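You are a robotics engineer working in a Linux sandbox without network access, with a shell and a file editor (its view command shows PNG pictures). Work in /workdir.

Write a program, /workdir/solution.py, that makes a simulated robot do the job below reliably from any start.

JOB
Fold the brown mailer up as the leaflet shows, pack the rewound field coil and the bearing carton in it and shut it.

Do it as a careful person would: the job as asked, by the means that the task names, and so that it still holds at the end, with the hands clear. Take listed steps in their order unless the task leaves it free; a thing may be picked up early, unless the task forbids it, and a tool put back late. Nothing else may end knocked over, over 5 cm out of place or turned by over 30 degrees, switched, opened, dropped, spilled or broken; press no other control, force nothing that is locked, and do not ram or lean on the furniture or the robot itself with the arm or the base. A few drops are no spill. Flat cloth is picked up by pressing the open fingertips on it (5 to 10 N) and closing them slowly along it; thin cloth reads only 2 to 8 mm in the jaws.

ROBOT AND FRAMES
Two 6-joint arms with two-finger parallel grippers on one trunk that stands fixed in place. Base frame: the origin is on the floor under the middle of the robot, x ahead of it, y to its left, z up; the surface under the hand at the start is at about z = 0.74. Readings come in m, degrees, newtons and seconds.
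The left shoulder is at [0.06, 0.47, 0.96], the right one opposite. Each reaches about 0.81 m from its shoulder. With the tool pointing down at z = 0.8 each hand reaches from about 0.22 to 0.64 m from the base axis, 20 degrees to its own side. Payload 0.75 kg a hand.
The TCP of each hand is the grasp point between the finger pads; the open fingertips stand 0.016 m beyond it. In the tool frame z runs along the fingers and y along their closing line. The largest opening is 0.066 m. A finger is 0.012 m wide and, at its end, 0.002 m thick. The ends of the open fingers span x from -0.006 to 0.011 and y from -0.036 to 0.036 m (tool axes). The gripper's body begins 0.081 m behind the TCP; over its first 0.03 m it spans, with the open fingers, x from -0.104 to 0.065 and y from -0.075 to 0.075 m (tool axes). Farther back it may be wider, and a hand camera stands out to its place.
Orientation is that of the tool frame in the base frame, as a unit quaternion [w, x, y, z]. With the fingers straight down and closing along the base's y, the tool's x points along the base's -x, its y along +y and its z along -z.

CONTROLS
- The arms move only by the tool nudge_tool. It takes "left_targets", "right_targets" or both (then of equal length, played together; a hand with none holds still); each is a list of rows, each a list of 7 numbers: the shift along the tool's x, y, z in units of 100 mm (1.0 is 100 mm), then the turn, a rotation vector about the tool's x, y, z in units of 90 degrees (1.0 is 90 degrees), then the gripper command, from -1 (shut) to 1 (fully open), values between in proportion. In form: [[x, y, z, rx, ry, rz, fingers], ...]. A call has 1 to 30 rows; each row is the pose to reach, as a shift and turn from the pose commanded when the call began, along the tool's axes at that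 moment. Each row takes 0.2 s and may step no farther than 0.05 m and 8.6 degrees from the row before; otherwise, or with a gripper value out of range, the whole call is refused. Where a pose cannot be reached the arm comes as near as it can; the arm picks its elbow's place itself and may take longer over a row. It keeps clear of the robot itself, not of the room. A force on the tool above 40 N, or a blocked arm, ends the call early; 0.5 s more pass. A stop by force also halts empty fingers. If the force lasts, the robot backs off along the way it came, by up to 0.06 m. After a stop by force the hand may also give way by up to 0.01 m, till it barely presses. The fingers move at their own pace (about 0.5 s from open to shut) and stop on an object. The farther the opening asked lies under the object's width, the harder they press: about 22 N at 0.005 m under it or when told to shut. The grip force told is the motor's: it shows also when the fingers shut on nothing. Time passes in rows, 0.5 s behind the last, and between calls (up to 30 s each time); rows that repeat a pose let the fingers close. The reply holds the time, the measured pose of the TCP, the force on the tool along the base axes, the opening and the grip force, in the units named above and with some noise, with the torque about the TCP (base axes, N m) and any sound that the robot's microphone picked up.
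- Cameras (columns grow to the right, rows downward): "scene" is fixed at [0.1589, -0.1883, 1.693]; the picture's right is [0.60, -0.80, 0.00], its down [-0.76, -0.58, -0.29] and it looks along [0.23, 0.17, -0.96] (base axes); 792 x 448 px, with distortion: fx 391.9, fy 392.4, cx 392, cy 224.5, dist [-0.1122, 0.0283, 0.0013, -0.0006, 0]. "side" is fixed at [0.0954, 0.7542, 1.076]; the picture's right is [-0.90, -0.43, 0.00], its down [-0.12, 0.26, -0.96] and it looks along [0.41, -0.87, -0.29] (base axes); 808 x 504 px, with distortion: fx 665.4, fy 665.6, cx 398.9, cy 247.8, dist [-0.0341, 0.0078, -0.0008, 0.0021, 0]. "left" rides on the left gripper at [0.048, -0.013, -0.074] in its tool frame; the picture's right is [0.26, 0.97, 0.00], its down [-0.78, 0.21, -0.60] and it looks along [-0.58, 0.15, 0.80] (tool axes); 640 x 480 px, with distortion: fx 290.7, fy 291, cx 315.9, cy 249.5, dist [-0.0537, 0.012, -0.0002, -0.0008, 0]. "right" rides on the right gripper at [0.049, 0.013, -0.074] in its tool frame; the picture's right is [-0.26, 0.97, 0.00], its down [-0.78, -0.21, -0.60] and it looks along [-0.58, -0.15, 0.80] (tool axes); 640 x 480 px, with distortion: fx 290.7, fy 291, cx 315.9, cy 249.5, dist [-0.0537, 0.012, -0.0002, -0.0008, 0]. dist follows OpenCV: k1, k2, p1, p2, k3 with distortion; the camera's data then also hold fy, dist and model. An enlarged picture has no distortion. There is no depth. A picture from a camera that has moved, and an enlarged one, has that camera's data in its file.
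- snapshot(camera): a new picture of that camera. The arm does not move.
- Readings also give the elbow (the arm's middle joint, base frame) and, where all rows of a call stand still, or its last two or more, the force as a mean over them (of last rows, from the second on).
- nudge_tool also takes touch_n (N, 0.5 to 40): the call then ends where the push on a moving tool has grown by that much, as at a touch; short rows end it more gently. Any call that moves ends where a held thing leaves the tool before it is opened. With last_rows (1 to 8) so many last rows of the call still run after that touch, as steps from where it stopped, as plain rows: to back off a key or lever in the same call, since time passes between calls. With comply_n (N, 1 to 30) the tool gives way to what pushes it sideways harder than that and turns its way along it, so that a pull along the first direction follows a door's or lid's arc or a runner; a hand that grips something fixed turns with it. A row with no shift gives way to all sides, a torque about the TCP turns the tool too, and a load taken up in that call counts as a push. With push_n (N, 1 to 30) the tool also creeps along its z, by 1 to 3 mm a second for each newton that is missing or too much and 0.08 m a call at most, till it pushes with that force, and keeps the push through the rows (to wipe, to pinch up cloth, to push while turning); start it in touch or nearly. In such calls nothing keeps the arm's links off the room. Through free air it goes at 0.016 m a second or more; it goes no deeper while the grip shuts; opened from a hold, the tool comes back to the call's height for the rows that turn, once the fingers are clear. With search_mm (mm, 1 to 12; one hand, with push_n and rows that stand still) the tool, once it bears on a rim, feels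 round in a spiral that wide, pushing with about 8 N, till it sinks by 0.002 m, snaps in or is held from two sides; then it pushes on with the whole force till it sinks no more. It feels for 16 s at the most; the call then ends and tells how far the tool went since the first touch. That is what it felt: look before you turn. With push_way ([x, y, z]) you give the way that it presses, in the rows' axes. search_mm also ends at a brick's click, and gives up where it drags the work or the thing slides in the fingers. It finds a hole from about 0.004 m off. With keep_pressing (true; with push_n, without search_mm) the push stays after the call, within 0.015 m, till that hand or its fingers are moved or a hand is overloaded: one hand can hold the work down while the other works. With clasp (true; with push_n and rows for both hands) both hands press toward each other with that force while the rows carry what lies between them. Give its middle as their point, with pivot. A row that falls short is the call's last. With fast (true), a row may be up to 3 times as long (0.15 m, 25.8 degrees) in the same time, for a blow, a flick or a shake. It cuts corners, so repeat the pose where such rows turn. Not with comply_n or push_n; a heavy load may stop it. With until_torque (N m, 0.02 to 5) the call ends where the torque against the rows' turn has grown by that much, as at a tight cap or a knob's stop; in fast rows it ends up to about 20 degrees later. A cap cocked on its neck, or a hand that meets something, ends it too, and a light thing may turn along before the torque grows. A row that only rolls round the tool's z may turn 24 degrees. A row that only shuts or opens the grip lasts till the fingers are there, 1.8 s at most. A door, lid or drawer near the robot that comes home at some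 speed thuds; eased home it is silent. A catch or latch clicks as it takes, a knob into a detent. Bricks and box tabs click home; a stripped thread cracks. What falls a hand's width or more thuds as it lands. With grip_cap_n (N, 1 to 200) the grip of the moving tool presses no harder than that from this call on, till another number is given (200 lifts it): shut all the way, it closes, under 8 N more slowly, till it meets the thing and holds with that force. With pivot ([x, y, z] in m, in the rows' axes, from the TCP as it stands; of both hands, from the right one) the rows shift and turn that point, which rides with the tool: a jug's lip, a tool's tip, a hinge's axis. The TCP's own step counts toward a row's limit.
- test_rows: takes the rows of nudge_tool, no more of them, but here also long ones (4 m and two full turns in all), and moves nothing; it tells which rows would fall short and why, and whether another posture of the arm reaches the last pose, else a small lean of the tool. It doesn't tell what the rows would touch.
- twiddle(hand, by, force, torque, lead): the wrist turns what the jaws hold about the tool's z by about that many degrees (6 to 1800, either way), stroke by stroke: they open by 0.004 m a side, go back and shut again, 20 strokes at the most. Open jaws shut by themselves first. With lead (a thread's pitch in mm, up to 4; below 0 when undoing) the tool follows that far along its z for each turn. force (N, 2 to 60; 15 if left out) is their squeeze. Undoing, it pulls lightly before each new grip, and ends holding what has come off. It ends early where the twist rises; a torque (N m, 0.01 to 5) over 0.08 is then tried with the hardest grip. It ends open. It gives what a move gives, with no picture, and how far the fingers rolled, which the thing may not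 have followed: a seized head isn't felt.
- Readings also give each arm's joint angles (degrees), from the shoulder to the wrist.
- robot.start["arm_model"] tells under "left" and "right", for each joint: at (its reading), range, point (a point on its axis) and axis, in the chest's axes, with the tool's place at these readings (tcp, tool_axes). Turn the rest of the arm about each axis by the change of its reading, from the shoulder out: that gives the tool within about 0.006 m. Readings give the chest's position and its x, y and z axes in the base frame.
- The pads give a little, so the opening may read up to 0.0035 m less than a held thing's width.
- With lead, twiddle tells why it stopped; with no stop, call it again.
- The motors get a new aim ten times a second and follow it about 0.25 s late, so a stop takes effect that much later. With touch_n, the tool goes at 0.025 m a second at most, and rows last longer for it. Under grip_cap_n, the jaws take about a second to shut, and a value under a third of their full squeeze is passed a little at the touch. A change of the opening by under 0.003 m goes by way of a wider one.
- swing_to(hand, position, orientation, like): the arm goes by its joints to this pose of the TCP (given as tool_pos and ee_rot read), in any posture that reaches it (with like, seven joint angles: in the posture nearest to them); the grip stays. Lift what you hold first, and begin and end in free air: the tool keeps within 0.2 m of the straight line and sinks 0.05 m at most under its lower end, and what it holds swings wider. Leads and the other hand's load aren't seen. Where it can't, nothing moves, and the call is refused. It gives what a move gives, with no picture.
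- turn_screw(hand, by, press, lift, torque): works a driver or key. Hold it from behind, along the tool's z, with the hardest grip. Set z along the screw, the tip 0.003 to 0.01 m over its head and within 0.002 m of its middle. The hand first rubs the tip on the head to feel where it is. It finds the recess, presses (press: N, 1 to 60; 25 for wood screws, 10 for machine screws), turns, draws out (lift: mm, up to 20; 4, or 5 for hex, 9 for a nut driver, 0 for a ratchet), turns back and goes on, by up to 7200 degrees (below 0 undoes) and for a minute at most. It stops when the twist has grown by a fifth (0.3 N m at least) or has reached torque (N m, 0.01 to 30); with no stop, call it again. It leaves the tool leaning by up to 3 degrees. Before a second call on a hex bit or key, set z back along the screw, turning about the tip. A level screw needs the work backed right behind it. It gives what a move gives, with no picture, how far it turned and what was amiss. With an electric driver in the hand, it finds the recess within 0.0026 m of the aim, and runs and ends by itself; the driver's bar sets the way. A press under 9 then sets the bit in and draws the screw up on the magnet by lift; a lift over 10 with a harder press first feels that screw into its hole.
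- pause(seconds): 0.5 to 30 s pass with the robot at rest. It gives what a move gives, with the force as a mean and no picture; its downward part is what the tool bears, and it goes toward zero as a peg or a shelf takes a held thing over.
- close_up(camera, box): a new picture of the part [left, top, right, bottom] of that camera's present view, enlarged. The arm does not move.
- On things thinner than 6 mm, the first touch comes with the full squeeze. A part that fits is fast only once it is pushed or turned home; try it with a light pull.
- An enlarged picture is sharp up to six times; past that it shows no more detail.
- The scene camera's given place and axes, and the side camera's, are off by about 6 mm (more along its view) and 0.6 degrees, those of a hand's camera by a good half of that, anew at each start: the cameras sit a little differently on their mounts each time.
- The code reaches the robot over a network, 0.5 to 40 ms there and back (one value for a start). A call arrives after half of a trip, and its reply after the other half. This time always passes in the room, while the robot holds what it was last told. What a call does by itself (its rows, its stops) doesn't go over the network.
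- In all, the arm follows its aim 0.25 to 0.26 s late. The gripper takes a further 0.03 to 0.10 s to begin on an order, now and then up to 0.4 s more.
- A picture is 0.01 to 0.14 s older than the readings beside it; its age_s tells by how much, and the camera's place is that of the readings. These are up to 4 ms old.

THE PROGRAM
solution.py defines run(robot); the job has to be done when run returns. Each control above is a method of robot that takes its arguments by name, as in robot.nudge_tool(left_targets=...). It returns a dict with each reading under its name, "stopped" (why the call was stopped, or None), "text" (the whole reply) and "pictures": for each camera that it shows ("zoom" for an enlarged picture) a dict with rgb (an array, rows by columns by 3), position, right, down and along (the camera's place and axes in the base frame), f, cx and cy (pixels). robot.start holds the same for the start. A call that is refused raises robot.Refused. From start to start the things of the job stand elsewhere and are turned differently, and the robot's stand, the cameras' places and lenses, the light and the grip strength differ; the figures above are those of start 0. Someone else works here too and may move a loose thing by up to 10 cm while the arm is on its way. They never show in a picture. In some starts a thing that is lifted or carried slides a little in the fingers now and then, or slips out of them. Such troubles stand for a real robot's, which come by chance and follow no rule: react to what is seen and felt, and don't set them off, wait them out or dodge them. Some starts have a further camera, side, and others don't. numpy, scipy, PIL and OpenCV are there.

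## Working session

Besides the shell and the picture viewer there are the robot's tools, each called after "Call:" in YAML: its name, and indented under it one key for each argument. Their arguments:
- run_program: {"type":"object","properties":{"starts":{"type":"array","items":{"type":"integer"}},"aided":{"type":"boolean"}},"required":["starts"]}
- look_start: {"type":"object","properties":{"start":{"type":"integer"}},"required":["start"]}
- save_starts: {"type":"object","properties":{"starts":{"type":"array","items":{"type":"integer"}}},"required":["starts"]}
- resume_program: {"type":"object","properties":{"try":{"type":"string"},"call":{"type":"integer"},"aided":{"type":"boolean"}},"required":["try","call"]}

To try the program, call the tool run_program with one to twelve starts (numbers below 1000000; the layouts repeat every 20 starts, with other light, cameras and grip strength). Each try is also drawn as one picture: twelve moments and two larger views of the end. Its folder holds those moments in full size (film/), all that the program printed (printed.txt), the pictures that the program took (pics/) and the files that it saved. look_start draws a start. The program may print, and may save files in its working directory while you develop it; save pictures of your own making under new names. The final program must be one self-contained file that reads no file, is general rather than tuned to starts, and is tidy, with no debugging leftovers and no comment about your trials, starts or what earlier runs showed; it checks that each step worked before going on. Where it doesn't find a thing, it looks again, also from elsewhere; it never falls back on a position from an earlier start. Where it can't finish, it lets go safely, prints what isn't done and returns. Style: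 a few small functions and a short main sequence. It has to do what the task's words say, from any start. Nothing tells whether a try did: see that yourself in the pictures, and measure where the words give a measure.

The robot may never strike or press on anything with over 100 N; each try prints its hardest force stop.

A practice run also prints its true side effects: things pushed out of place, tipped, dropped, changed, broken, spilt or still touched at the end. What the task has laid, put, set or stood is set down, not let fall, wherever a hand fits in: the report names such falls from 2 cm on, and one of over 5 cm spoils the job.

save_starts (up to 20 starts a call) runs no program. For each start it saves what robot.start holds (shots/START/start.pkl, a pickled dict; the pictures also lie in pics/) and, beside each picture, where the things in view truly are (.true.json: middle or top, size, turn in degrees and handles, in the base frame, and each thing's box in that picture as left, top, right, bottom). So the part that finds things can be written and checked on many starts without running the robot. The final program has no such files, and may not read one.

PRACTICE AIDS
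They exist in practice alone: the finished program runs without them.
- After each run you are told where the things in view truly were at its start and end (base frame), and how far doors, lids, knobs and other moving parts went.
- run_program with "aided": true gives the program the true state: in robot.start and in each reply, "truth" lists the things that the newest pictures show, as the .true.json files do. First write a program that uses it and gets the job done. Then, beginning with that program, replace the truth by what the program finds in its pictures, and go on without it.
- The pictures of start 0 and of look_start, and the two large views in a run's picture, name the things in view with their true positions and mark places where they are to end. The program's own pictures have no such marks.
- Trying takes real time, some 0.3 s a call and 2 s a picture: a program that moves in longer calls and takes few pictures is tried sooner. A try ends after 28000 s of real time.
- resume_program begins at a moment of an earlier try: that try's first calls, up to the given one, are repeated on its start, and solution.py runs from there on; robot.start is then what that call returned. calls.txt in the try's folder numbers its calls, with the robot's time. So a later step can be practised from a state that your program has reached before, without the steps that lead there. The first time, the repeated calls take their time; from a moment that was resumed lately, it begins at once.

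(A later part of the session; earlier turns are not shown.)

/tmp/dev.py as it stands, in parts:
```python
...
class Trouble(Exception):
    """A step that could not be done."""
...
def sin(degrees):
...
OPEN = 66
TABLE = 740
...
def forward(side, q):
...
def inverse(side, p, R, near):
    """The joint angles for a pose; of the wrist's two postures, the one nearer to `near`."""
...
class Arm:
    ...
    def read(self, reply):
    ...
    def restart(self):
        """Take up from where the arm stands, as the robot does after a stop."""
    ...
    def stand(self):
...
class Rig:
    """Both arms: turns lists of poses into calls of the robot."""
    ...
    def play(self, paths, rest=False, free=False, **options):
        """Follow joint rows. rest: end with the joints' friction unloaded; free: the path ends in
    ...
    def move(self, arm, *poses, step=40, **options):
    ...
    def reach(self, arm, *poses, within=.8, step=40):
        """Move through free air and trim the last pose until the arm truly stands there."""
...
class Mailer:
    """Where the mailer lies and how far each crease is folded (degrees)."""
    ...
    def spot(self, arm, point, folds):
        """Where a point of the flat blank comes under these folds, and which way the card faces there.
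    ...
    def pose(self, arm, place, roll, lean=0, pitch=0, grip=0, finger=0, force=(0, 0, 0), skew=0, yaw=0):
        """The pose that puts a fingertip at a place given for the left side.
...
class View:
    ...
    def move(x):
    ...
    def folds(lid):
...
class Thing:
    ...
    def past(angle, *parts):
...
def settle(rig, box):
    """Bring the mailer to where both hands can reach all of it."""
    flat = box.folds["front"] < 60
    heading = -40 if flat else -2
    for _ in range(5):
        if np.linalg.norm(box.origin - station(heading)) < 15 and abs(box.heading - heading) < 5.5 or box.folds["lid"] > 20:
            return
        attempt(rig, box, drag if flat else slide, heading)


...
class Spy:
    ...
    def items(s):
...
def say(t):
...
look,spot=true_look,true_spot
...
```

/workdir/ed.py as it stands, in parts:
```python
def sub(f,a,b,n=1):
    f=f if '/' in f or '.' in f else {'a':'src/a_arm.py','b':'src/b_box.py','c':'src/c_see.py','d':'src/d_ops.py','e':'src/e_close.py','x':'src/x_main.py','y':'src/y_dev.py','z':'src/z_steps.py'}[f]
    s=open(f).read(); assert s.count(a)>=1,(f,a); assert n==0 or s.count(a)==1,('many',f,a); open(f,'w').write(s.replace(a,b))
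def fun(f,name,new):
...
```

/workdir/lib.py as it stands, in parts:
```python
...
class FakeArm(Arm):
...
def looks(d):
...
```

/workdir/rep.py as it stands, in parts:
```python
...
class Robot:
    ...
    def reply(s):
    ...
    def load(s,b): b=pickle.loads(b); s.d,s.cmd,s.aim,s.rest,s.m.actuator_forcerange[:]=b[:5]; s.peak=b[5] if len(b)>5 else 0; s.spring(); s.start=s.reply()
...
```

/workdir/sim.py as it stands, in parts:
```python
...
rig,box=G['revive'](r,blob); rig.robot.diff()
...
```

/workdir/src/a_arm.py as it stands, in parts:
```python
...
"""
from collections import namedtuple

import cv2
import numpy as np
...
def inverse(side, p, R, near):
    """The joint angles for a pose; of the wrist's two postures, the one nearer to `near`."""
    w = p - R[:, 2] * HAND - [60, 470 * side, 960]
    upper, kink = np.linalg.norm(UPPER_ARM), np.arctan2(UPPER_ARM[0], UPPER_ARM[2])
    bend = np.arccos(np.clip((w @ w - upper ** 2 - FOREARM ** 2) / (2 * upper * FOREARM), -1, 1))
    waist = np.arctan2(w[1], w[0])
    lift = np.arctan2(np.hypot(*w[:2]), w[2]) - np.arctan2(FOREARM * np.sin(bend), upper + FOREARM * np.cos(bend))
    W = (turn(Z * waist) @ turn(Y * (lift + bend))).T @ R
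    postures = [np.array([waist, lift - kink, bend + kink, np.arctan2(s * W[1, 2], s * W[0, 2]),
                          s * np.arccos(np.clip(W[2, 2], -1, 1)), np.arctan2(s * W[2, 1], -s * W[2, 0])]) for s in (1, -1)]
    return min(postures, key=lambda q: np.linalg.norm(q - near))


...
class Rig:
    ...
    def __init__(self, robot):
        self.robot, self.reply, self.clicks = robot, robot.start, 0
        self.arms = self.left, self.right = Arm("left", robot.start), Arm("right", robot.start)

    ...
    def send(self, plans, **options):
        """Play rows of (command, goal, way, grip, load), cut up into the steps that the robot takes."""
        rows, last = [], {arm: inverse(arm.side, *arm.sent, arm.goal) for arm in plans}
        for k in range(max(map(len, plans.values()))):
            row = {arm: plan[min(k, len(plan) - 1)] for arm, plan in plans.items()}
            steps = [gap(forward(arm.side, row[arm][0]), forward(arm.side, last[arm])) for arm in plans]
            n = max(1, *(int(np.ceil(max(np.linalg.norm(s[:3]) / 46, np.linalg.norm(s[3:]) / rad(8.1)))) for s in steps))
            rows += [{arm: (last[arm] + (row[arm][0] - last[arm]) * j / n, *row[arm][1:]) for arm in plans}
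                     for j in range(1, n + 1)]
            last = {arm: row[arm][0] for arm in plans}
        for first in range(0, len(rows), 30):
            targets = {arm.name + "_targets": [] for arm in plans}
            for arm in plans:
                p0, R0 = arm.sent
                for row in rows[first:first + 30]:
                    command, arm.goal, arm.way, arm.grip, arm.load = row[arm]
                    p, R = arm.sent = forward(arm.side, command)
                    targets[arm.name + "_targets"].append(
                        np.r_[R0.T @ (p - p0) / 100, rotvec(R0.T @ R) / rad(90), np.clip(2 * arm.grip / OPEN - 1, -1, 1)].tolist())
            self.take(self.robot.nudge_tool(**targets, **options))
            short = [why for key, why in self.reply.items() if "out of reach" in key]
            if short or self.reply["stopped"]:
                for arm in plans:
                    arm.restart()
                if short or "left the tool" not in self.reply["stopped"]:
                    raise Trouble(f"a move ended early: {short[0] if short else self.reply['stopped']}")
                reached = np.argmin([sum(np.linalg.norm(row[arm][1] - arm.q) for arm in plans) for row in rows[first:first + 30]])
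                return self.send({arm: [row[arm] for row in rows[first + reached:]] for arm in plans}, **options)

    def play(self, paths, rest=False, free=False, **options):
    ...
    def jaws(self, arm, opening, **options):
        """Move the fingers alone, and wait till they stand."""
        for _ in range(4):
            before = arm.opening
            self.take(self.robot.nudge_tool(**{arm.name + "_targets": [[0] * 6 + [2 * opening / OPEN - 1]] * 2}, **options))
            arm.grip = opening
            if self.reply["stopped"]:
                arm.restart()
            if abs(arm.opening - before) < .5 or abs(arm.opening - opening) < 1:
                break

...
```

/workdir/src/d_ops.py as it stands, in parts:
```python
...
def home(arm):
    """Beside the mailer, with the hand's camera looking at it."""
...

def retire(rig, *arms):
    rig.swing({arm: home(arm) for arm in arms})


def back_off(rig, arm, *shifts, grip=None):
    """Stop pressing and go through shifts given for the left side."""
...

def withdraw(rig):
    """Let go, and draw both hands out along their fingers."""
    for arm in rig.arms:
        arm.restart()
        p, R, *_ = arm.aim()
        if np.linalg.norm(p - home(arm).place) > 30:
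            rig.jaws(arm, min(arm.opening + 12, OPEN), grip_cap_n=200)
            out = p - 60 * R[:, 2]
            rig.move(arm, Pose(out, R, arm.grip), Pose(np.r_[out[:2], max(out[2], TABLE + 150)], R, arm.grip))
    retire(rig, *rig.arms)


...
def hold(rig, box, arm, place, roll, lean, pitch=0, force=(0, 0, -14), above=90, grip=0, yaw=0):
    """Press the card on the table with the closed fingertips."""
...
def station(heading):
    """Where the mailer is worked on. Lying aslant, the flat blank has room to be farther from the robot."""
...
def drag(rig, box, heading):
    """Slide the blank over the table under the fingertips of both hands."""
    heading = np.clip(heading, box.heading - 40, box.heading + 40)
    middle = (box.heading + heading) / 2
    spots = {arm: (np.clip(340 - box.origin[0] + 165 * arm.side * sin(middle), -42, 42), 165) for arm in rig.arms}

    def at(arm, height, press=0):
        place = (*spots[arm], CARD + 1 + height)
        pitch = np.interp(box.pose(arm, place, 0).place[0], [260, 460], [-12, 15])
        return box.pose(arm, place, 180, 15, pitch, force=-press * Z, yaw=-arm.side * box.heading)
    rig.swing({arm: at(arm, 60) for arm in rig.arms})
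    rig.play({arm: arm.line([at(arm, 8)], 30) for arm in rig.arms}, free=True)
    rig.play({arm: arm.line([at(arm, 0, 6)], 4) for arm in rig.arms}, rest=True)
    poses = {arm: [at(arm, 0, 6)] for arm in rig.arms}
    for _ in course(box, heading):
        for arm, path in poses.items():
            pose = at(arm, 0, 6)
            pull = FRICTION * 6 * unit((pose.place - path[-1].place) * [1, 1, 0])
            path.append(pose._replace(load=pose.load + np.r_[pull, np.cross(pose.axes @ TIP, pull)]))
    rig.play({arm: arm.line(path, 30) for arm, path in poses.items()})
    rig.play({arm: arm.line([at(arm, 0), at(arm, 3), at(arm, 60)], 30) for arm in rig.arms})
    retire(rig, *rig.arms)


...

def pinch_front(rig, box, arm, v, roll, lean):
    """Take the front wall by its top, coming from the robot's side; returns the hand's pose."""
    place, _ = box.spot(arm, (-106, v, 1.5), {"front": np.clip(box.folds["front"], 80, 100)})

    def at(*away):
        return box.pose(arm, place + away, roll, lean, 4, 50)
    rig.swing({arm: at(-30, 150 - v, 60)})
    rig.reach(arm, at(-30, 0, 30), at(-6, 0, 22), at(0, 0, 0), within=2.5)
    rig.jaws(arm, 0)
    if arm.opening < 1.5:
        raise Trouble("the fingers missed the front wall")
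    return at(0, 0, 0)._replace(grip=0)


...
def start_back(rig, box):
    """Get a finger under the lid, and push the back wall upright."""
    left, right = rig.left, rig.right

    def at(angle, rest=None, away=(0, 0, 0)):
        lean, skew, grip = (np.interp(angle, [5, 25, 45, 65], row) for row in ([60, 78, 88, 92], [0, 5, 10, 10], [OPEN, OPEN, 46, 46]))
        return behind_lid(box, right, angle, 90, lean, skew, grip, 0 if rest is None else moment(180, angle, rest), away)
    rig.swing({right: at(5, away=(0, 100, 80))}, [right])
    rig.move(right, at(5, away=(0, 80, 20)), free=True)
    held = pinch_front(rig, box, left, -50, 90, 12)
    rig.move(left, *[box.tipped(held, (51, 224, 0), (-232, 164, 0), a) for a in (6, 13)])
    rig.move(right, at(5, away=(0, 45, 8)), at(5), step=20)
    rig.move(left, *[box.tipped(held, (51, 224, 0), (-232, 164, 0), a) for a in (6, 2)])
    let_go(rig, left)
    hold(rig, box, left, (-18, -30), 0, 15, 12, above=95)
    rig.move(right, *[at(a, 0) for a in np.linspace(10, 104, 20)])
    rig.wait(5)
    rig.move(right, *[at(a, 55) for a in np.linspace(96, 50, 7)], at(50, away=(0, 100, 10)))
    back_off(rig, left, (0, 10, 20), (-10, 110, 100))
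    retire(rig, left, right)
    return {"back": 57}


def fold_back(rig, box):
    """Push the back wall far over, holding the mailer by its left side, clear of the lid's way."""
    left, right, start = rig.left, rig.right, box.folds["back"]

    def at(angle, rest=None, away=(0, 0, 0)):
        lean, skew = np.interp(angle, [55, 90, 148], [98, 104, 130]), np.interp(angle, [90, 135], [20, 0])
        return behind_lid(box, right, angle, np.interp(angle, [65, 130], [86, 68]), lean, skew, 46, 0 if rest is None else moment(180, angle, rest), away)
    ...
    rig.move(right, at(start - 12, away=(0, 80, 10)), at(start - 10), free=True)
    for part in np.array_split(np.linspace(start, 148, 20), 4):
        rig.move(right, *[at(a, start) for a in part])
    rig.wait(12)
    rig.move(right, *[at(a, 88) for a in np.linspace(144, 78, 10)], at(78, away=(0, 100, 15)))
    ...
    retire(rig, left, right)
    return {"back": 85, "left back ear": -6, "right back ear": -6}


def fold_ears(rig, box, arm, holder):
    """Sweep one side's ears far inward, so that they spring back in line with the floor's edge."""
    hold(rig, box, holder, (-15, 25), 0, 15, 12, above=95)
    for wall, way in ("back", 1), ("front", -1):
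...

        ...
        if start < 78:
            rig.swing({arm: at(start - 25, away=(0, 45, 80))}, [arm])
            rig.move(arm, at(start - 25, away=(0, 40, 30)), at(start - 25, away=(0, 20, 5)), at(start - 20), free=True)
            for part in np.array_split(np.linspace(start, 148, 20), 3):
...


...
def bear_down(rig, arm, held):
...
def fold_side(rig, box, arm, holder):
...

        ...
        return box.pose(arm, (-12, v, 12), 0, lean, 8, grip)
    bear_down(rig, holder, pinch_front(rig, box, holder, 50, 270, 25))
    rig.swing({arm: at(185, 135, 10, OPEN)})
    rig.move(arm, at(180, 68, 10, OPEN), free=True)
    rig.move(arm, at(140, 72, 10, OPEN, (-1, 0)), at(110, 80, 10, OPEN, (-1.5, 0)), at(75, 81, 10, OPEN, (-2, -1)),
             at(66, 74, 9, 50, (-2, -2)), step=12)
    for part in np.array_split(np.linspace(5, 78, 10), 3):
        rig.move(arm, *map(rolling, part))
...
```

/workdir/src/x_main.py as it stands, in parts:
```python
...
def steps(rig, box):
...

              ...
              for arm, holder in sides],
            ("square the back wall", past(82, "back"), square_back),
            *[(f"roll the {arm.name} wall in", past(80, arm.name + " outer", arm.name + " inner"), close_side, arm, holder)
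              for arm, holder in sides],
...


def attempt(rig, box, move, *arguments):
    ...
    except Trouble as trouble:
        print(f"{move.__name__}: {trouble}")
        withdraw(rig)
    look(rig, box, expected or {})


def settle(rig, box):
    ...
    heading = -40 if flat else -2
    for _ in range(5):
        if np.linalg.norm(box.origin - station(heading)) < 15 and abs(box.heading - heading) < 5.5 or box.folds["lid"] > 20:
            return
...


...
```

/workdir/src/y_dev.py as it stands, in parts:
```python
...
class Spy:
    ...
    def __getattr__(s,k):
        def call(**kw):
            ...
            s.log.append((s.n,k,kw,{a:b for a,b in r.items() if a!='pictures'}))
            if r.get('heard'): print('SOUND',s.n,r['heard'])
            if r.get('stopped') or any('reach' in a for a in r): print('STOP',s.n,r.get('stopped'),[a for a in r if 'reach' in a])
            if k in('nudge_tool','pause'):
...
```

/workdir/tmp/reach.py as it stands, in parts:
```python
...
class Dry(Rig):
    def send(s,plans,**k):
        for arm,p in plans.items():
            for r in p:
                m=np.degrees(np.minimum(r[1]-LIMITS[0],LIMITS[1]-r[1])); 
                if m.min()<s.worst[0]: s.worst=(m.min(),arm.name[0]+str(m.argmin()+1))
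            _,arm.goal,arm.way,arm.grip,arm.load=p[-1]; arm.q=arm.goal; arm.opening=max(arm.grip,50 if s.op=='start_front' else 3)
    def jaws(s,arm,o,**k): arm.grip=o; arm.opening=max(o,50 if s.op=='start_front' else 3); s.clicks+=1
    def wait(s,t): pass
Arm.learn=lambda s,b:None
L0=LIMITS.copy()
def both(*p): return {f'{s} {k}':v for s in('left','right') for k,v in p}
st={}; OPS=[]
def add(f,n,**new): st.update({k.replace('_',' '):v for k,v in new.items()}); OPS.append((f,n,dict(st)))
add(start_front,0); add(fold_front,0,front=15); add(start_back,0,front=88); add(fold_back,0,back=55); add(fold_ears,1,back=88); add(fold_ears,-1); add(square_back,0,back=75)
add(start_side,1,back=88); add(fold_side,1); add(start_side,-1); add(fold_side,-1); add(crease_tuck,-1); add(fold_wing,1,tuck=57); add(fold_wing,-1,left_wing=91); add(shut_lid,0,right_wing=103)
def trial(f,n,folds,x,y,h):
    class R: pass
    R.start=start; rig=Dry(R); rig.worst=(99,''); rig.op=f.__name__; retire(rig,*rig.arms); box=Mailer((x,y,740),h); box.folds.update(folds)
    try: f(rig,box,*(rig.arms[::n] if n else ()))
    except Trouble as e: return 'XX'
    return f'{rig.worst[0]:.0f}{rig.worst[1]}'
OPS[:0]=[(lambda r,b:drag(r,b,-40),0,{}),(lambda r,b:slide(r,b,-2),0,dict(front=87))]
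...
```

```bash
cd /workdir; cp -r src old/src_050; python3 - <<'E'
from ed import *
# trail-based withdraw
sub('a','''        self.robot, self.reply, self.clicks = robot, robot.start, 0
''','''        self.robot, self.reply, self.clicks, self.trail = robot, robot.start, 0, []
''')
sub('a','''            short = [why for key, why in self.reply.items() if "out of reach" in key]
            if short or self.reply["stopped"]:
                for arm in plans:
                    arm.restart()
                if short or "left the tool" not in self.reply["stopped"]:
                    raise Trouble(f"a move ended early: {short[0] if short else self.reply['stopped']}")
                reached = np.argmin([sum(np.linalg.norm(row[arm][1] - arm.q) for arm in plans) for row in rows[first:first + 30]])
                return self.send({arm: [row[arm] for row in rows[first + reached:]] for arm in plans}, **options)
''','''            played = rows[first:first + 30]
            why = next((key for key in self.reply if "out of reach" in key), self.reply["stopped"])
            if why:
                played = played[:np.argmin([sum(np.linalg.norm(row[arm][1] - arm.q) for arm in plans) for row in played])]
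            self.trail.append({arm: [(row[arm][1], row[arm][3]) for row in played] for arm in plans})
            if why:
                for arm in plans:
                    arm.restart()
                if "left the tool" not in why:
                    raise Trouble(why[:70])
                return self.send({arm: [row[arm] for row in rows[first + len(played):]] for arm in plans}, **options)
''')
sub('a','''        """Move the fingers alone, and wait till they stand."""
''','''        """Move the fingers alone, and wait till they stand."""
        self.trail.append({arm: [(arm.goal, arm.grip)] * 4})
''')
fun('d','retire','''
def retire(rig, *arms):
    rig.swing({arm: home(arm) for arm in arms})
    rig.trail.clear()
''')
fun('d','withdraw','''
def withdraw(rig):
    """Take the hands back along the way that they came, without pressing."""
    for paths in [paths for paths in rig.trail[::-1] if all(paths.values())]:
        with suppress(Trouble):
            rig.play({arm: [(q, grip, np.zeros(6)) for q, grip in rows[::-1]] for arm, rows in paths.items()}, grip_cap_n=200)
    retire(rig, *rig.arms)
''')
sub('a','from collections import namedtuple\n','from collections import namedtuple\nfrom contextlib import suppress\n')
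# floor hold
sub('d','hold(rig, box, left, (-18, -30), 0, 15, 12, above=95)','hold(rig, box, left, (-18, -30), -48, 15, 10, above=95)',0)
sub('d','hold(rig, box, holder, (-15, 25), 0, 15, 12, above=95)','hold(rig, box, holder, (-15, 25), -48, 15, 8, above=95)')
sub('d','''np.linspace(start, 148, 20), 4):
        rig.move(right, *[at(a, start) for a in part])
    rig.wait(12)''','''np.linspace(start, 151, 20), 4):
        rig.move(right, *[at(a, start) for a in part])
    rig.wait(24)''')
sub('d','return {"back": 85, "left back ear"','return {"back": 88, "left back ear"')
fun('d','pinch_front','''
def pinch_front(rig, box, arm, v, roll, lean, upright=86):
    """Take the front wall by its top, coming from the robot's side, and set it upright; returns the hand's pose."""
    def at(angle, *away):
        place, _ = box.spot(arm, (-106, v, 1.5), {"front": angle})
        return box.pose(arm, place + away, roll, lean, 90 - angle, 50)
    start = np.clip(box.folds["front"], 76, 100)
    rig.swing({arm: at(start, -30, 150 - v, 60)})
    rig.reach(arm, at(start, -30, 0, 30), at(start, -6, 0, 22), at(start, 0, 0, 0), within=2.5)
    rig.jaws(arm, 0)
    if arm.opening < 1.5:
        raise Trouble("the fingers missed the front wall")
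    return at(upright, 0, 0, 0)._replace(grip=0)
''')
fun('d','square_back','''
def square_back(rig, box, arm):
    """Push the lid from behind till the back wall's ears stand on the floor, out of the side wall's way."""
    def at(u, v=116, z=140):
        return box.pose(arm, (u, v, z), 90, 10, -15)
    behind = box.spot(arm, (196, 116, -22), {"lid": box.folds["lid"]})[0][0]
    rig.swing({arm: at(behind, 190, 170)})
    rig.move(arm, at(behind, 160), at(behind), free=True)
    rig.move(arm, at(50), at(68), step=4)
    rig.move(arm, at(85), at(85, 200, 170))
''')
sub('d','''    bear_down(rig, holder, pinch_front(rig, box, holder, 50, 270, 25))
    rig.swing({arm: at(185, 135, 10, OPEN)})
    rig.move(arm, at(180, 68, 10, OPEN), free=True)
    rig.move(arm, at(140, 72, 10, OPEN, (-1, 0)), at(110, 80, 10, OPEN, (-1.5, 0)), at(75, 81, 10, OPEN, (-2, -1)),
             at(66, 74, 9, 50, (-2, -2)), step=12)
''','''    bear_down(rig, holder, pinch_front(rig, box, holder, 50, 270, 25, 90))
    square_back(rig, box, arm)
    rig.swing({arm: at(195, 140, 19, OPEN)})
    rig.move(arm, at(185, 72, 19, OPEN), free=True)
    rig.move(arm, at(140, 74, 19, OPEN, (-1, 0)), at(100, 78, 19, OPEN, (-1.5, 0)), at(60, 78, 19, OPEN, (-2, -1)),
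             at(46, 76, 19, 56, (-2, -1)), at(57, 69, 14, 42, (-1, -2)), step=12)
''')
sub('x','''            ("square the back wall", past(82, "back"), square_back),
''','')
sub('z',' square ',' ')
# drag
sub('d','''    heading = np.clip(heading, box.heading - 40, box.heading + 40)
    middle = (box.heading + heading) / 2
    spots = {arm: (np.clip(340 - box.origin[0] + 165 * arm.side * sin(middle), -42, 42), 165) for arm in rig.arms}
''','''    turned = 15 if np.linalg.norm(box.origin - station(box.heading)) > 70 else 30
    heading = np.clip(heading, box.heading - turned, box.heading + turned)
    middle = (box.heading + heading) / 2
    spots = {arm: (np.clip(340 - box.origin[0] + 130 * arm.side * sin(middle), -26, 26), 130) for arm in rig.arms}
''')
sub('x','''    for _ in range(5):
        if np.linalg.norm(box.origin - station''','''    for _ in range(7):
        if np.linalg.norm(box.origin - station''')
sub('y',"print('STOP',s.n,r.get('stopped'),[a for a in r if 'reach' in a])","print('STOP',s.n,s.step,str(r.get('stopped'))[11:32],str(r.get('stopped'))[70:80],[r[a][:50] for a in r if 'reach' in a])")
sub('y',"print('SOUND',s.n,r['heard'])","print('SOUND',s.n,s.step,r['heard'][:30])")
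sub('x','''        print(f"{move.__name__}: {trouble}")
''','''        say(f"## {move.__name__}: {trouble}")
''')
s=open('tmp/reach.py').read()
s=s.replace("add(square_back,0,back=75)\n","\n").replace("add(fold_ears,-1); \n","add(fold_ears,-1)\n").replace("add(start_side,1,back=88); add(fold_side,1)","add(start_side,1,back=77,front=78); add(fold_side,1)").replace("add(crease_tuck,-1)","add(crease_tuck,-1,back=87,front=85)")
s=s.replace("            _,arm.goal,arm.way","""            for r in p:
                P,R=forward(arm.side,r[0]); B=P+BODY@R.T; s.slab=min(s.slab,np.maximum(B[:,0]-181,B[:,2]-830).min())
                if not s.swinging and abs(r[1][4])<s.q5: s.q5=abs(r[1][4])
            _,arm.goal,arm.way""").replace("    def wait(s,t): pass","""    def wait(s,t): pass
    slab=999; q5=9; swinging=False
    def swing(s,*a): s.swinging=True; Rig.swing(s,*a); s.swinging=False
import itertools
BODY=np.array([p for b in (((-12,12),(-76,76),(-68,-95)),((40,65),(-25,25),(-58,-84)),((-104,-30),(-21,21),(-94,-139))) for p in itertools.product(*b)])
CAL=[]
for d in sorted(glob.glob('runs/049_*')+glob.glob('runs/050_*')):
    k=pickle.load(open(d+'/looks.pkl','rb'))[0]; CAL.append((k['arms']['left'][0],k['arms']['right'][0]))""")
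s=s.replace("def trial(f,n,folds,x,y,h):\n","""def trial(*a):
    r=[one(c,*a) for c in CAL]
    if 'XX' in r: return f'XX{r.count("XX")}'
    w=min(x[0] for x in r); return f'{w[0]:.0f}{w[1]} s{min(x[1] for x in r):.0f} w{np.degrees(min(x[2] for x in r)):.0f}'
def one(c,f,n,folds,x,y,h):
""").replace("rig.op=f.__name__; retire","rig.op=f.__name__; rig.left.errors,rig.right.errors=c; retire").replace("return f'{rig.worst[0]:.0f}{rig.worst[1]}'","return rig.worst,rig.slab,rig.q5")
open('tmp/reach.py','w').write(s)
E
time python3 tmp/reach.py "[(335,42,-2),(322,42,-7),(348,42,3)]" "(4,20)";  python3 tmp/reach.py "[(355,58,-40),(342,58,-35),(286,-42,33),(261,75,16),(412,117,32),(312,57,-22)]" "(0,1)"; python3 tmp/reach.py "[(355,58,-40),(342,58,-35),(342,58,-45)]" "(1,4)"
```

```text
                 (335,42,-2)   (322,42,-7)    (348,42,3)
start_back   0   0l6 s18 w27   0l6 s16 w26   0l6 s23 w29
fold_back    0  11r2 s46 w24  16r2 s19 w27   5r2 s64 w21
fold_ears    1   0r6 s-1 w34    7r6 s1 w33   0r6 s-4 w33
fold_ears   -1   0l6 s-5 w22  -0l6 s-7 w20   0l6 s12 w23
start_side   1    5r6 s2 w16   0r6 s-2 w14  24r6 s11 w16
fold_side    1    0l6 s2 w16   0l6 s-2 w16   0l6 s11 w16
start_side  -1    34l3 s3 w7    27r3 s4 w9    17l6 s3 w7
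fold_side   -1    16r6 s3 w7   23r2 s-1 w9     0r3 s3 w7
crease_tuck -1  24r5 s10 w17   21r5 s5 w18   25r5 s9 w15
fold_wing    1   15l5 s4 w21    8r6 s4 w19  18l5 s19 w24
fold_wing   -1  19r2 s17 w33  24r2 s17 w32  12r2 s17 w34
shut_lid     0   4r5 s10 w47   6r5 s-8 w47   2r5 s40 w47
                (355,58,-40)  (342,58,-35)  (286,-42,33)   (261,75,16)  (412,117,32)  (312,57,-22)
<lambda>     0  32r2 s47 w23  32r2 s45 w23  31r2 s-3 w29   29r2 s9 w27  16r2 s29 w27  32r2 s44 w23
                (355,58,-40)  (342,58,-35)  (342,58,-45)
<lambda>     0  23l6 s25 w34  23l6 s25 w34  23l6 s25 w34
start_front  0    7l2 s6 w38   9l2 s-5 w38   9l2 s-3 w37
fold_front   0  23r2 s29 w30  24r2 s28 w28  25r2 s29 w27
real	1m32.473s
user	1m32.132s
sys	0m0.181s
```

```bash
cd /workdir; python3 - <<'E'
s=open('tmp/reach.py').read()
s=s.replace("s.slab=min(s.slab,np.maximum(B[:,0]-181,B[:,2]-830).min())","s.slab=min(s.slab,(np.maximum(B[:,0]-181,B[:,2]-830).min(),arm.name[0]+where()))").replace("slab=999;","slab=(999,'');")
s=s.replace("s.worst=(m.min(),arm.name[0]+str(m.argmin()+1))","s.worst=(m.min(),arm.name[0]+str(m.argmin()+1)+where())")
s=s.replace("import itertools","""import itertools
def where():
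    f=sys._getframe()
    while f.f_code.co_name not in('one',) and f.f_back.f_code.co_name!='one': f=f.f_back
    return f'@{f.f_lineno-f.f_code.co_firstlineno}'
""").replace("s{min(x[1] for x in r):.0f}","s{min(x[1] for x in r)[0]:.0f}{min(x[1] for x in r)[1]}").replace(':>13}',':>22}').replace("r=[one(c,*a) for c in CAL]","r=[one(c,*a) for c in CAL[::int(os.environ.get('K',1))]]")
open('tmp/reach.py','w').write(s)
E
(python3 tmp/reach.py "[(337,42,-6),(346,42,-2),(356,42,2)]" "(5,11)" > tmp/r1.txt &  python3 tmp/reach.py "[(337,42,-6),(346,42,-2),(356,42,2)]" "(11,20)" > tmp/r2.txt; wait); cat tmp/r1.txt tmp/r2.txt
```

```text
                          (337,42,-6)            (346,42,-2)             (356,42,2)
fold_back    0     14r2@9 s35r@11 w28     10r2@9 s57r@11 w25       5r2@9 s75l@7 w23
fold_ears    1     3r6@17 s13l@12 w34      0r6@17 s9l@12 w35      0r6@17 s4l@12 w33
fold_ears   -1      0l6@2 s-7r@12 w22      0l6@2 s-2r@12 w23     0l6@17 s16r@12 w24
start_side   1        0r6@6 s2r@6 w15        8r6@6 s4r@6 w16      23r6@6 s16r@6 w17
fold_side    1      0l6@18 s2r@16 w17      0l6@18 s4r@16 w16     0l6@19 s16r@16 w17
start_side  -1        31r3@8 s5l@6 w9        35l5@1 s7l@6 w8       25l6@6 s10l@6 w8
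                          (337,42,-6)            (346,42,-2)             (356,42,2)
fold_side   -1      22r2@31 s5l@16 w9      15r6@19 s7l@16 w8      0r3@17 s10l@16 w8
crease_tuck -1     23r5@10 s16l@6 w19     24r5@10 s16l@6 w18     26r5@10 s17l@6 w16
fold_wing    1     11l5@17 s4r@13 w20    14l5@17 s10r@13 w22    17l5@17 s25r@13 w24
fold_wing   -1    22r2@17 s18l@13 w33    17r2@17 s17l@13 w34    12r2@17 s21l@13 w34
shut_lid     0      5r5@18 s6r@27 w48     4r5@18 s17r@22 w48     2r5@18 s44r@22 w48
```

```bash
cd /workdir; cat > tmp/q.py <<'E'
import sys; sys.path.insert(0,'.')
from lib import *
A={s:FakeArm(s,np.zeros(17),np.zeros(6)) for s in('left','right')}
def Q(arm,pose,flip=0): return np.round(np.degrees(inverse(arm.side,*pose[:2],np.eye(6)[4]*(-999 if flip else 999)))).astype(int)
E
python3 - <<'E'
exec(open('tmp/q.py').read())
box=Mailer((349,42,740),-2)
for pitch in (8,2,14):
  for v,z,lean in ((195,140,19),(185,72,19),(100,78,19),(46,76,19),(195,140,10),(185,72,10),(140,74,14)):
    print(pitch,v,z,lean,*[Q(a,box.pose(a,(-12,v,z),0,lean,pitch,66,1)) for a in A.values()])
for pitch in (-15,0):
  for p in ((100,190,170),(100,116,140),(50,116,140)): print(pitch,p,*[Q(a,box.pose(a,p,90,10,pitch)) for a in A.values()])
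for r in (-48,-40,-30): print(r,*[Q(a,box.pose(a,(-15,25,3),r,15,8)) for a in A.values()],Q(A['left'],box.pose(A['left'],(-18,-30,3),r,15,10)))
E
```

```text
8 195 140 19 [-27  -1 130 -23  38 173] [  42    5  123   14   34 -148]
8 185 72 19 [ -29   11  133  -34   25 -176] [  44   15  125   21   22 -154]
8 100 78 19 [-41  16 122 -23  25 161] [  52   23  109   10   28 -135]
8 46 76 19 [-48  21 114 -17  27 149] [  56   30   98    6   32 -128]
8 195 140 10 [-32   0 126  -7  42 155] [  46    7  117    1   43 -133]
8 185 72 10 [-34  10 129  -9  29 156] [  48   16  119    1   31 -132]
8 140 74 14 [-39  13 125 -14  27 156] [  50   20  114    5   30 -132]
2 195 140 19 [-25   2 126 -24  45 173] [  40    7  120   20   41 -152]
2 185 72 19 [ -27   13  129  -32   33 -179] [  41   17  122   26   29 -158]
2 100 78 19 [-39  18 118 -26  33 163] [  50   25  106   18   34 -142]
2 46 76 19 [-46  23 110 -22  34 154] [  54   31   95   14   38 -134]
2 195 140 10 [-30   3 122 -10  49 158] [  44    9  114    7   49 -139]
2 185 72 10 [-32  13 125 -13  36 160] [  45   18  116    9   38 -140]
2 140 74 14 [-36  15 121 -18  35 160] [  48   22  111   13   36 -140]
14 195 140 19 [-29  -3 134 -22  30 173] [  45    3  126    7   28 -141]
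14 185 72 19 [ -30    9  136  -39   17 -171] [  46   14  128   10   15 -144]
14 100 78 19 [-44  15 126 -17  18 156] [  55   22  112   -2   22 -124]
14 46 76 19 [-50  20 117  -8  20 141] [  59   29  100   -5   27 -118]
14 195 140 10 [-35  -3 130  -2  35 150] [  49    5  120   -7   38 -125]
14 185 72 10 [-36   9 133  -2  21 148] [  50   15  123  -11   26 -120]
14 140 74 14 [-41  12 129  -7  20 149] [  53   19  117   -7   25 -120]
-15 (100, 190, 170) [-25  31  73 -15  86  68] [ 33  36  64  17  87 -56]
-15 (100, 116, 140) [-32  40  63 -16  85  61] [ 39  49  46  17  90 -48]
-15 (50, 116, 140) [-35  31  79 -17  78  60] [ 43  39  64  18  81 -48]
0 (100, 190, 170) [-28  21  88 -10  67  68] [ 37  26  79   8  68 -54]
0 (100, 116, 140) [-35  30  79  -9  66  60] [ 43  38  65   7  70 -47]
0 (50, 116, 140) [-39  22  92  -9  60  57] [ 47  31  77   7  64 -44]
-48 [ -54   35  103   -7   26 -178] [  61   45   82    0   36 -166] [-60  41  92   0  30 172]
-40 [-54  35 103  -7  26 174] [  61   45   82    0   36 -158] [-60  41  92   0  30 163]
-30 [-54  35 103  -7  26 164] [  61   45   82    0   36 -148] [-60  41  92   0  30 153]
```

```bash
cd /workdir; python3 - <<'E'
from ed import *
sub('a','''    return min(postures, key=lambda q: np.linalg.norm(q - near))''','''    for q in postures:
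        q[5] += 2 * np.pi * np.round((near[5] - q[5]) / (2 * np.pi))
    return min(postures, key=lambda q: np.linalg.norm(q - near))''')
sub('d','(-18, -30), -48, 15, 10','(-18, -30), -40, 15, 10')
sub('d','(-15, 25), -48, 15, 8','(-22, 25), 20, 15, 6')
sub('d','''    rig.swing({arm: at(195, 140, 19, OPEN)})
    rig.move(arm, at(185, 72, 19, OPEN), free=True)
    rig.move(arm, at(140, 74, 19, OPEN, (-1, 0)),''','''    rig.swing({arm: at(188, 140, 10, OPEN)})
    rig.move(arm, at(182, 70, 10, OPEN), free=True)
    rig.move(arm, at(140, 74, 14, OPEN, (-1, 0)),''')
sub('d','return box.pose(arm, (u, v, z), 90, 10, -15)','return box.pose(arm, (u, v, z), 90, 10, -5)')
sub('d','''rig.swing({arm: at(start - 25, away=(0, 45, 80))}, [arm])
            rig.move(arm, at(start - 25, away=(0, 40, 30)), at(start - 25, away=(0, 20, 5)), at(start - 20), free=True)''','''rig.swing({arm: at(start - 22, away=(0, 45, 80))}, [arm])
            rig.move(arm, at(start - 22, away=(0, 40, 30)), at(start - 22, away=(0, 20, 5)), at(start - 18), free=True)''')
fun('d','station','''
def station(box, heading):
    """Where the mailer is worked on. While it is flat, it has room to be farther from the robot only if it lies aslant."""
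    x = 349 if box.folds["back"] > 70 else np.interp(heading, [-40, -22, -8, -2], [358, 330, 330, 335])
    return np.array([x, np.interp(heading, [-40, -22], [58, 42]), TABLE])
''')
s=open('src/d_ops.py').read().replace('station(box.heading)','station(box, box.heading)'); open('src/d_ops.py','w').write(s)
sub('x','''        if np.linalg.norm(box.origin - station(heading)) < 15 and abs(box.heading - heading) < 5.5 or box.folds["lid"] > 20:''','''        if (abs(np.r_[box.origin - station(box, heading), box.heading - heading]) < [9, 18, 1, 5]).all() or box.folds["lid"] > 20:''')
E
(K=2 python3 tmp/reach.py "[(340,42,-7),(358,42,3)]" "(5,11)" > tmp/r1.txt &  K=2 python3 tmp/reach.py "[(340,42,-7),(358,42,3)]" "(11,20)" > tmp/r2.txt; wait); cat tmp/r1.txt tmp/r2.txt;  python3 tmp/reach.py "[(326,42,-7),(326,42,3)]" "(4,6)"; sed -n 1,40p sim.py | cut -c1-200
```

```text
                          (340,42,-7)             (358,42,3)
fold_back    0     15r2@9 s35r@11 w31       3r2@9 s74l@7 w25
fold_ears    1      25r2@17 s2r@2 w36     24r2@17 s4l@12 w33
fold_ears   -1    31r2@16 s-7r@12 w21     26r2@16 s19l@2 w26
start_side   1        0r6@6 s4r@6 w16      27r6@6 s18r@6 w17
fold_side    1      0r6@16 s4r@16 w17    18l6@20 s18r@16 w17
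start_side  -1      30r3@8 s10l@6 w13      21l6@6 s10l@6 w10
                          (340,42,-7)             (358,42,3)
fold_side   -1     23r2@31 s7r@31 w13    19r2@17 s10l@16 w10
crease_tuck -1     23r5@10 s18l@6 w22     26r5@10 s17l@6 w18
fold_wing    1     12l5@17 s6r@13 w20    20l5@17 s29r@13 w25
fold_wing   -1    22r2@17 s18l@13 w36    11r2@17 s22l@13 w36
shut_lid     0      6r5@18 s6r@22 w49     2r5@18 s50r@22 w50
                          (326,42,-7)             (326,42,3)
start_back   0     0l6@18 s10l@14 w26      9l6@18 s0l@14 w27
fold_back    0     16r2@9 s23r@11 w27       8r2@9 s42l@7 w19
"""python3 sim.py first last [k=v ...]: run steps in the replica"""
import sys,glob,pickle,os,numpy as np,cv2,traceback,rep
from mont import mont
src=''.join(open(f).read() for f in sorted(glob.glob('/workdir/src/*.py'))); open('/tmp/dev.py','w').write(src)
G={}; exec(compile(src,'/tmp/dev.py','exec'),G)
opt=dict((a.split('=')[0],eval(a.split('=',1)[1])) for a in sys.argv[3:]); film=opt.pop('film',None); views=opt.pop('views',((215,25),)); span=opt.pop('span',.42); tag=opt.pop('tag','a'); G['VERBOSE']
r=rep.Robot(**opt); r.film=film; r.views=views; r.span=span
names=[n for n,_ in G['STEPS']]; a,b=names.index(sys.argv[1]),names.index(sys.argv[2]); blob=None
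fresh=opt.get('set') is not None
if a and not fresh: w,blob=pickle.load(open(f'/workdir/tmp/ck_{frm}_{names[a-1]}.pkl','rb')); r.load(w)
rig,box=G['revive'](r,blob); rig.robot.diff()
if a and fresh: G['warm'](rig,box); r.shots=[]
try:
    for n,f in G['STEPS'][a:b+1]:
        t=r.d.time; r.seen={}; r.near={}; r.low=[np.array([[0,0,999.]])]; r.q4=180; f(rig,box)
        print(f'== {n} {r.d.time-t:.0f}s q4>{r.q4:.0f}',rig.robot.state(),'\n   ','; '.join(f"{k.replace('left','L').replace('right','R').replace('finger','f')} {v:.1f}" for k,v in r.seen.items() if v
        pickle.dump((r.save(),G['dump'](rig,box,n)),open(f'/workdir/tmp/ck_{tag}_{n}.pkl','wb'))
except Exception: traceback.print_exc(limit=-4); print({k:round(float(v),1) for k,v in r.seen.items() if v>.02}); r.shot('fail')
S=r.shots if rng is None else r.shots[slice(*rng)]
if len(S)>12: S=[S[int(i)] for i in np.linspace(0,len(S)-1,12)]
mont(S,'/workdir/tmp/a.png',min(len(S),4),330)
```

```bash
cd /workdir; python3 - <<'E'
from ed import *
sub('x','''    heading = -40 if flat else -2
''','''    heading = -40 if flat else 0 if box.folds["back"] > 70 else -2
''')
sub('x','< [9, 18, 1, 5]','< [9, 18, 1, 4.5]')
E
time timeout 550 python3 sim.py back sideL mu=.5 mc=.4 v=0 x=335 y=42 a=-2 "set=dict(front=87)" 2>&1 | cut -c1-420 | tail -12
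```

```text
  File "/tmp/dev.py", line 1182, in see_to
    raise Trouble(f"could not {name}")
Trouble: could not fold the right ears in
== back 113s q4>0 F=77 B=77 lbe=-1 lw=1 rbe=-1 rw=1 at=(322,40,1,h-5,t0) 
    front / L-f-1 13.9; front r / L-f-1 7.4; front / L-f1 13.1; front r / L-f1 5.9; R wing / R-f-1 4.0; floor / L-f-1 10.9; floor / L-f1 6.6; lid / R-f-1 3.9; L-cube / lid 0.7; L inner / L-f1 6.7; L inner / L-f-1 5.5; back / R-f-1 6.0; R back ear / R-f1 2.7 
    near: R back ear / R-cube 4@24; R-rail / table 5@37; R back ear / R-rail 12@24; L-rail / lid 0@46; L-cube / lid -0@46; L-wrist / tuck 8@42; R wing / R-rail 0@109; R-cube / table 6@108; R inner / R-rail 5@82
    low: left [361, 360, 72] right [455, -169, 18]
== earsL 79s q4>1 F=80 B=74 lfe=85 lbe=83 lw=-1 rbe=-1 rw=1 at=(348,41,1,h-0,t0) 
    front / L-f1 6.6; front l / L-f1 7.0; front / L-f-1 6.9; front l / L-f-1 5.5; front r / R-f1 0.3; floor / R-f1 16.7; floor / R-f-1 4.8; L back ear / L-f-1 2.2; L back ear / L-f1 1.7; L front ear / L-f1 1.7; front / R-f1 1.4; L wing / L-rail 0.4; L front ear / L-f-1 1.6 
    near: R front ear / R-rail 2@176; front r / R-rail 5@151; L front ear / L-rail 9@170; L front ear / L-cube 10@170; L wing / L-rail -0@191
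    low: left [341, 273, 50] right None
{'floor / left-finger1': 4.3, 'floor / left-finger-1': 41.3, 'right back ear / right-finger1': 3.4, 'right back ear / right-finger-1': 1.7, 'front / left-finger1': 797.7, 'front / left-finger-1': 912.6, 'right front ear / right-cube': 15.4, 'left outer / left-cube': 0.2, 'left-finger-1 / table': 19.9, 'front / right-finger-1': 14.1, 'right front ear / right-finger-1': 0.8, 'front / right-rail': 1.8, 'leaflet / tuck':
real	2m30.963s
user	2m30.925s
sys	0m0.138s
```

```bash
cd /workdir; python3 - <<'E'
from ed import *
sub('d','(-22, 25), 20, 15, 6','(-15, 25), 0, 15, 10')
sub('d','np.linspace(10, 104, 20)','np.linspace(10, 102, 20)')
E
(timeout 550 python3 sim.py back back mu=.5 mc=.4 v=1 x=335 y=42 a=-2 "set=dict(front=87,back=55)" 2>&1 | cut -c1-220 | tail -16 > tmp/r1.txt &  timeout 550 python3 sim.py sideL sideL mu=.5 mc=.4 v=1 x=349 y=42 a=0 "tag='b'" "set={'front':80,'back':80,'left front ear':90,'left back ear':90,'right front ear':90,'right back ear':90,'left outer':47,'left top':36,'left inner':7}" 2>&1 | cut -c1-160 > tmp/r2.txt; wait); cat tmp/r1.txt; grep -m1 -B40 "== \|-- look 5" tmp/r2.txt | head -5; sed -n '8,40p' tmp/r2.txt
```

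```text
11 t25 R3 tip(110,-183,119.2) e(-0.1,0.1,0.0) op46.0 | 
12 t26 R6 tip(106,-72,71.3) e(-1.6,1.5,0.2) op46.0 | 
13 t28 R6 tip(66,-75,87.0) e(2.9,-1.0,0.9) op46.1 | B=69 L=1 at=(334,42,1,h-2,t0)
14 t30 R5 tip(26,-77,73.1) e(0.6,-0.3,0.6) op46.2 | B=93 L=3 lt=-1 li=1 at=(330,41,1,h-4,t0)
15 t31 R5 tip(5,-81,47.8) e(3.0,0.2,2.2) op46.3 | B=112 L=2 at=(324,41,1,h-5,t0)
16 t32 R5 tip(-2,-83,23.8) e(8.3,1.0,6.4) op46.6 | B=134 L=1 lbe=-2 rbe=-12 at=(322,40,0,h-6,t0)
17 t56 | B=133 L=2 lbe=-3 rbe=-13 at=(320,40,0,h-6,t0)
18 t60 R17 tip(52,-175,99.1) e(0.7,-0.7,-0.0) op46.0 | B=79 L=0 lbe=-1 lt=0 li=0 rbe=-1 at=(319,40,1,h-7,t0)
19 t62 L4 tip(0,180,94.6) e(0.1,0.1,-0.1) op66.0 | B=78 at=(319,40,1,h-6,t0)
20 t68 L30 tip(-1,213,127.1) e(0.1,0.2,-0.0) op66.0 R30 tip(25,-274,144.5) e(0.2,-0.2,0.1) op66.0 | B=77
21 t70 L8 tip(7,231,144.4) e(0.1,0.2,0.0) op66.0 R8 tip(25,-274,144.5) e(0.2,-0.2,0.1) op66.0 | 
-- look 21 back (319,40,-6) F=87 B=77 lbe=-1 rbe=-1
== back 62s q4>0 F=87 B=77 lbe=-1 rbe=-1 at=(319,40,1,h-6,t0) 
    L inner / L-f1 7.0; L inner / L-f-1 5.4; R wing / R-rail 0.9; lid / R-f-1 4.9; back / R-f-1 5.9; R back ear / R-f1 2.9; R outer / R-f1 0.8 
    near: R wing / R-rail -0@59; R-cube / table 6@57; R inner / R-rail 5@57; R-rail / table 8@32
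    low: left [368, 358, 72] right [512, -185, 21]
1 t3 L14 tip(10,233,144.4) e(0.1,0.2,0.0) op66.0 R14 tip(10,-272,144.4) e(-0.1,0.2,0.0) op66.0 | B=78 at=(349,42,1,h0,t0)
2 t5 L4 tip(70,172,94.4) e(-0.3,-0.4,-0.0) op66.0 R4 tip(70,-213,94.4) e(-0.1,-0.1,0.0) op66.0 | 
3 t6 L5 tip(-20,202,174.4) e(-0.0,-0.1,-0.0) op66.0 R5 tip(-20,-242,174.4) e(-0.2,0.1,-0.0) op66.0 | 
4 t7 L3 tip(10,233,144.4) e(0.1,0.2,-0.0) op66.0 R3 tip(10,-273,144.4) e(0.5,-0.7,-0.0) op66.0 | 
5 t8 L2 tip(10,233,144.3) e(0.0,0.1,-0.1) op66.0 R2 tip(10,-273,144.4) e(-0.0,-0.1,-0.0) op66.0 | 
7 t16 R6 tip(-65,-50,50.3) e(0.3,-0.1,0.1) op50.0 | B=77
8 t16 R2 tip(-65,-50,50.3) e(0.3,-0.1,0.0) op3.6 | 
9 t17 R2 tip(-65,-50,50.3) e(0.3,-0.1,0.0) op3.6 | 
10 t18 R3 tip(-58,-50,53.0) e(-1.2,-0.2,2.0) op3.6 | F=87 at=(350,42,2,h-0,t1)
11 t19 R1 tip(-58,-52,50.7) e(-1.4,-1.5,-0.2) op3.6 | F=88 B=76 at=(350,41,1,h0,t0)
12 t21 L5 tip(109,191,170.0) e(0.4,0.8,0.0) op-1.0 | B=74
13 t22 L5 tip(108,115,140.0) e(-0.8,-1.0,0.0) op-1.0 | B=73
14 t27 L20 tip(69,117,140.1) e(0.6,0.5,0.1) op-1.0 | B=87 L=2 lw=1
15 t28 L4 tip(86,201,169.9) e(0.6,0.9,-0.1) op-1.0 | B=76 L=0 lo=46
16 t31 L14 tip(-11,221,134.3) e(0.2,0.3,-0.1) op66.0 | B=73
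17 t32 L3 tip(-11,215,64.3) e(0.0,0.1,-0.0) op66.0 | 
18 t36 L15 tip(-12,73,66.5) e(-0.5,-3.7,2.4) op42.1 | F=87 lbe=99 lo=90 lt=63 li=24 at=(350,40,1,h0,t0)
19 t37 L4 tip(-11,74,53.4) e(0.9,-2.8,3.6) op40.2 | B=72 lbe=97 lt=54 li=62
20 t38 L3 tip(-10,77,38.5) e(2.3,-1.7,4.4) op35.5 | F=88 lbe=89 lo=88 lt=49 li=92 at=(350,40,0,h0,t0)
21 t39 L3 tip(-8,83,30.4) e(4.0,-2.1,8.3) op21.3 | lo=89 lt=45 li=117 at=(350,40,0,h-0,t0)
22 t40 L1 tip(-8,79,21.8) e(3.8,-3.9,9.7) op29.7 | lbe=91 lo=90 lt=43 li=114
23 t41 L4 tip(-8,88,15.7) e(4.3,-1.9,3.6) op11.1 | B=74 lt=53 li=125 at=(350,41,0,h-0,t0)
24 t42 L2 tip(-8,88,15.4) e(3.6,-1.6,3.3) op11.1 | L=1 at=(349,41,0,h-0,t0)
25 t43 L1 tip(-10,90,14.2) e(2.1,-0.0,2.2) op9.4 | F=89 B=76 L=0 lfe=89 lbe=90 lt=56 li=124 at=(348,42,1,h0,t0)
26 t44 L1 tip(-10,90,14.0) e(2.5,0.2,2.0) op9.7 | F=90 B=77 lfe=90 lt=58 li=121 at=(348,41,1,h0,t0)
27 t44 L1 tip(-8,92,13.9) e(4.3,2.5,1.9) op13.0 | F=91 B=78 L=-1 lbe=91 lt=59 ro=1 at=(349,42,2,h0,t1)
28 t45 L2 tip(-11,91,11.5) e(1.5,1.1,-0.5) op9.3 | B=79 L=0 lbe=90 lt=61 li=119 ro=0 at=(347,43,1,h1,t1)
29 t46 L1 tip(-14,86,13.3) e(-2.0,-3.4,1.3) op30.2 | F=90 lbe=89 lo=89 lt=55 li=109 at=(346,44,1,h2,t0)
30 t47 L2 tip(-14,86,13.4) e(-2.3,-3.5,1.4) op30.2 | B=80 lt=54
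31 t48 L4 tip(-11,91,92.0) e(1.0,0.6,0.0) op30.0 | B=76 lo=49 lt=37 li=70 at=(347,44,1,h1,t0)
32 t49 L2 tip(-12,88,76.5) e(0.2,-0.2,0.5) op-1.0 | F=89 B=75 lt=38 li=72
33 t50 L1 tip(-12,86,70.4) e(-0.1,-2.3,3.4) op-1.0 | B=74 lbe=95 lo=51 lt=40 li=76 at=(347,44,0,h1,t0)
34 t50 L1 tip(-12,84,70.0) e(0.1,-3.4,3.9) op-1.0 | B=75 lbe=98 lo=52
35 t51 L1 tip(-12,83,69.5) e(0.3,-4.7,4.5) op-1.0 | L=1 lbe=102 lo=54
36 t52 L3 tip(-12,88,105.0) e(0.2,0.1,0.0) op-1.0 | F=90 B=74 L=0 lbe=90 lo=49 lt=37 li=70 at=(347,44,1,h1,t0)
37 t53 R1 tip(-57,-49,51.7) e(-0.7,0.7,0.7) op3.6 | at=(348,44,0,h0,t0)
38 t54 R2 tip(-57,-50,51.2) e(-0.4,0.4,0.2) op40.0 | F=81 B=73 at=(349,44,1,h1,t0)
39 t56 R7 tip(-87,-180,111.0) e(-0.2,0.2,-0.0) op40.0 | 
```

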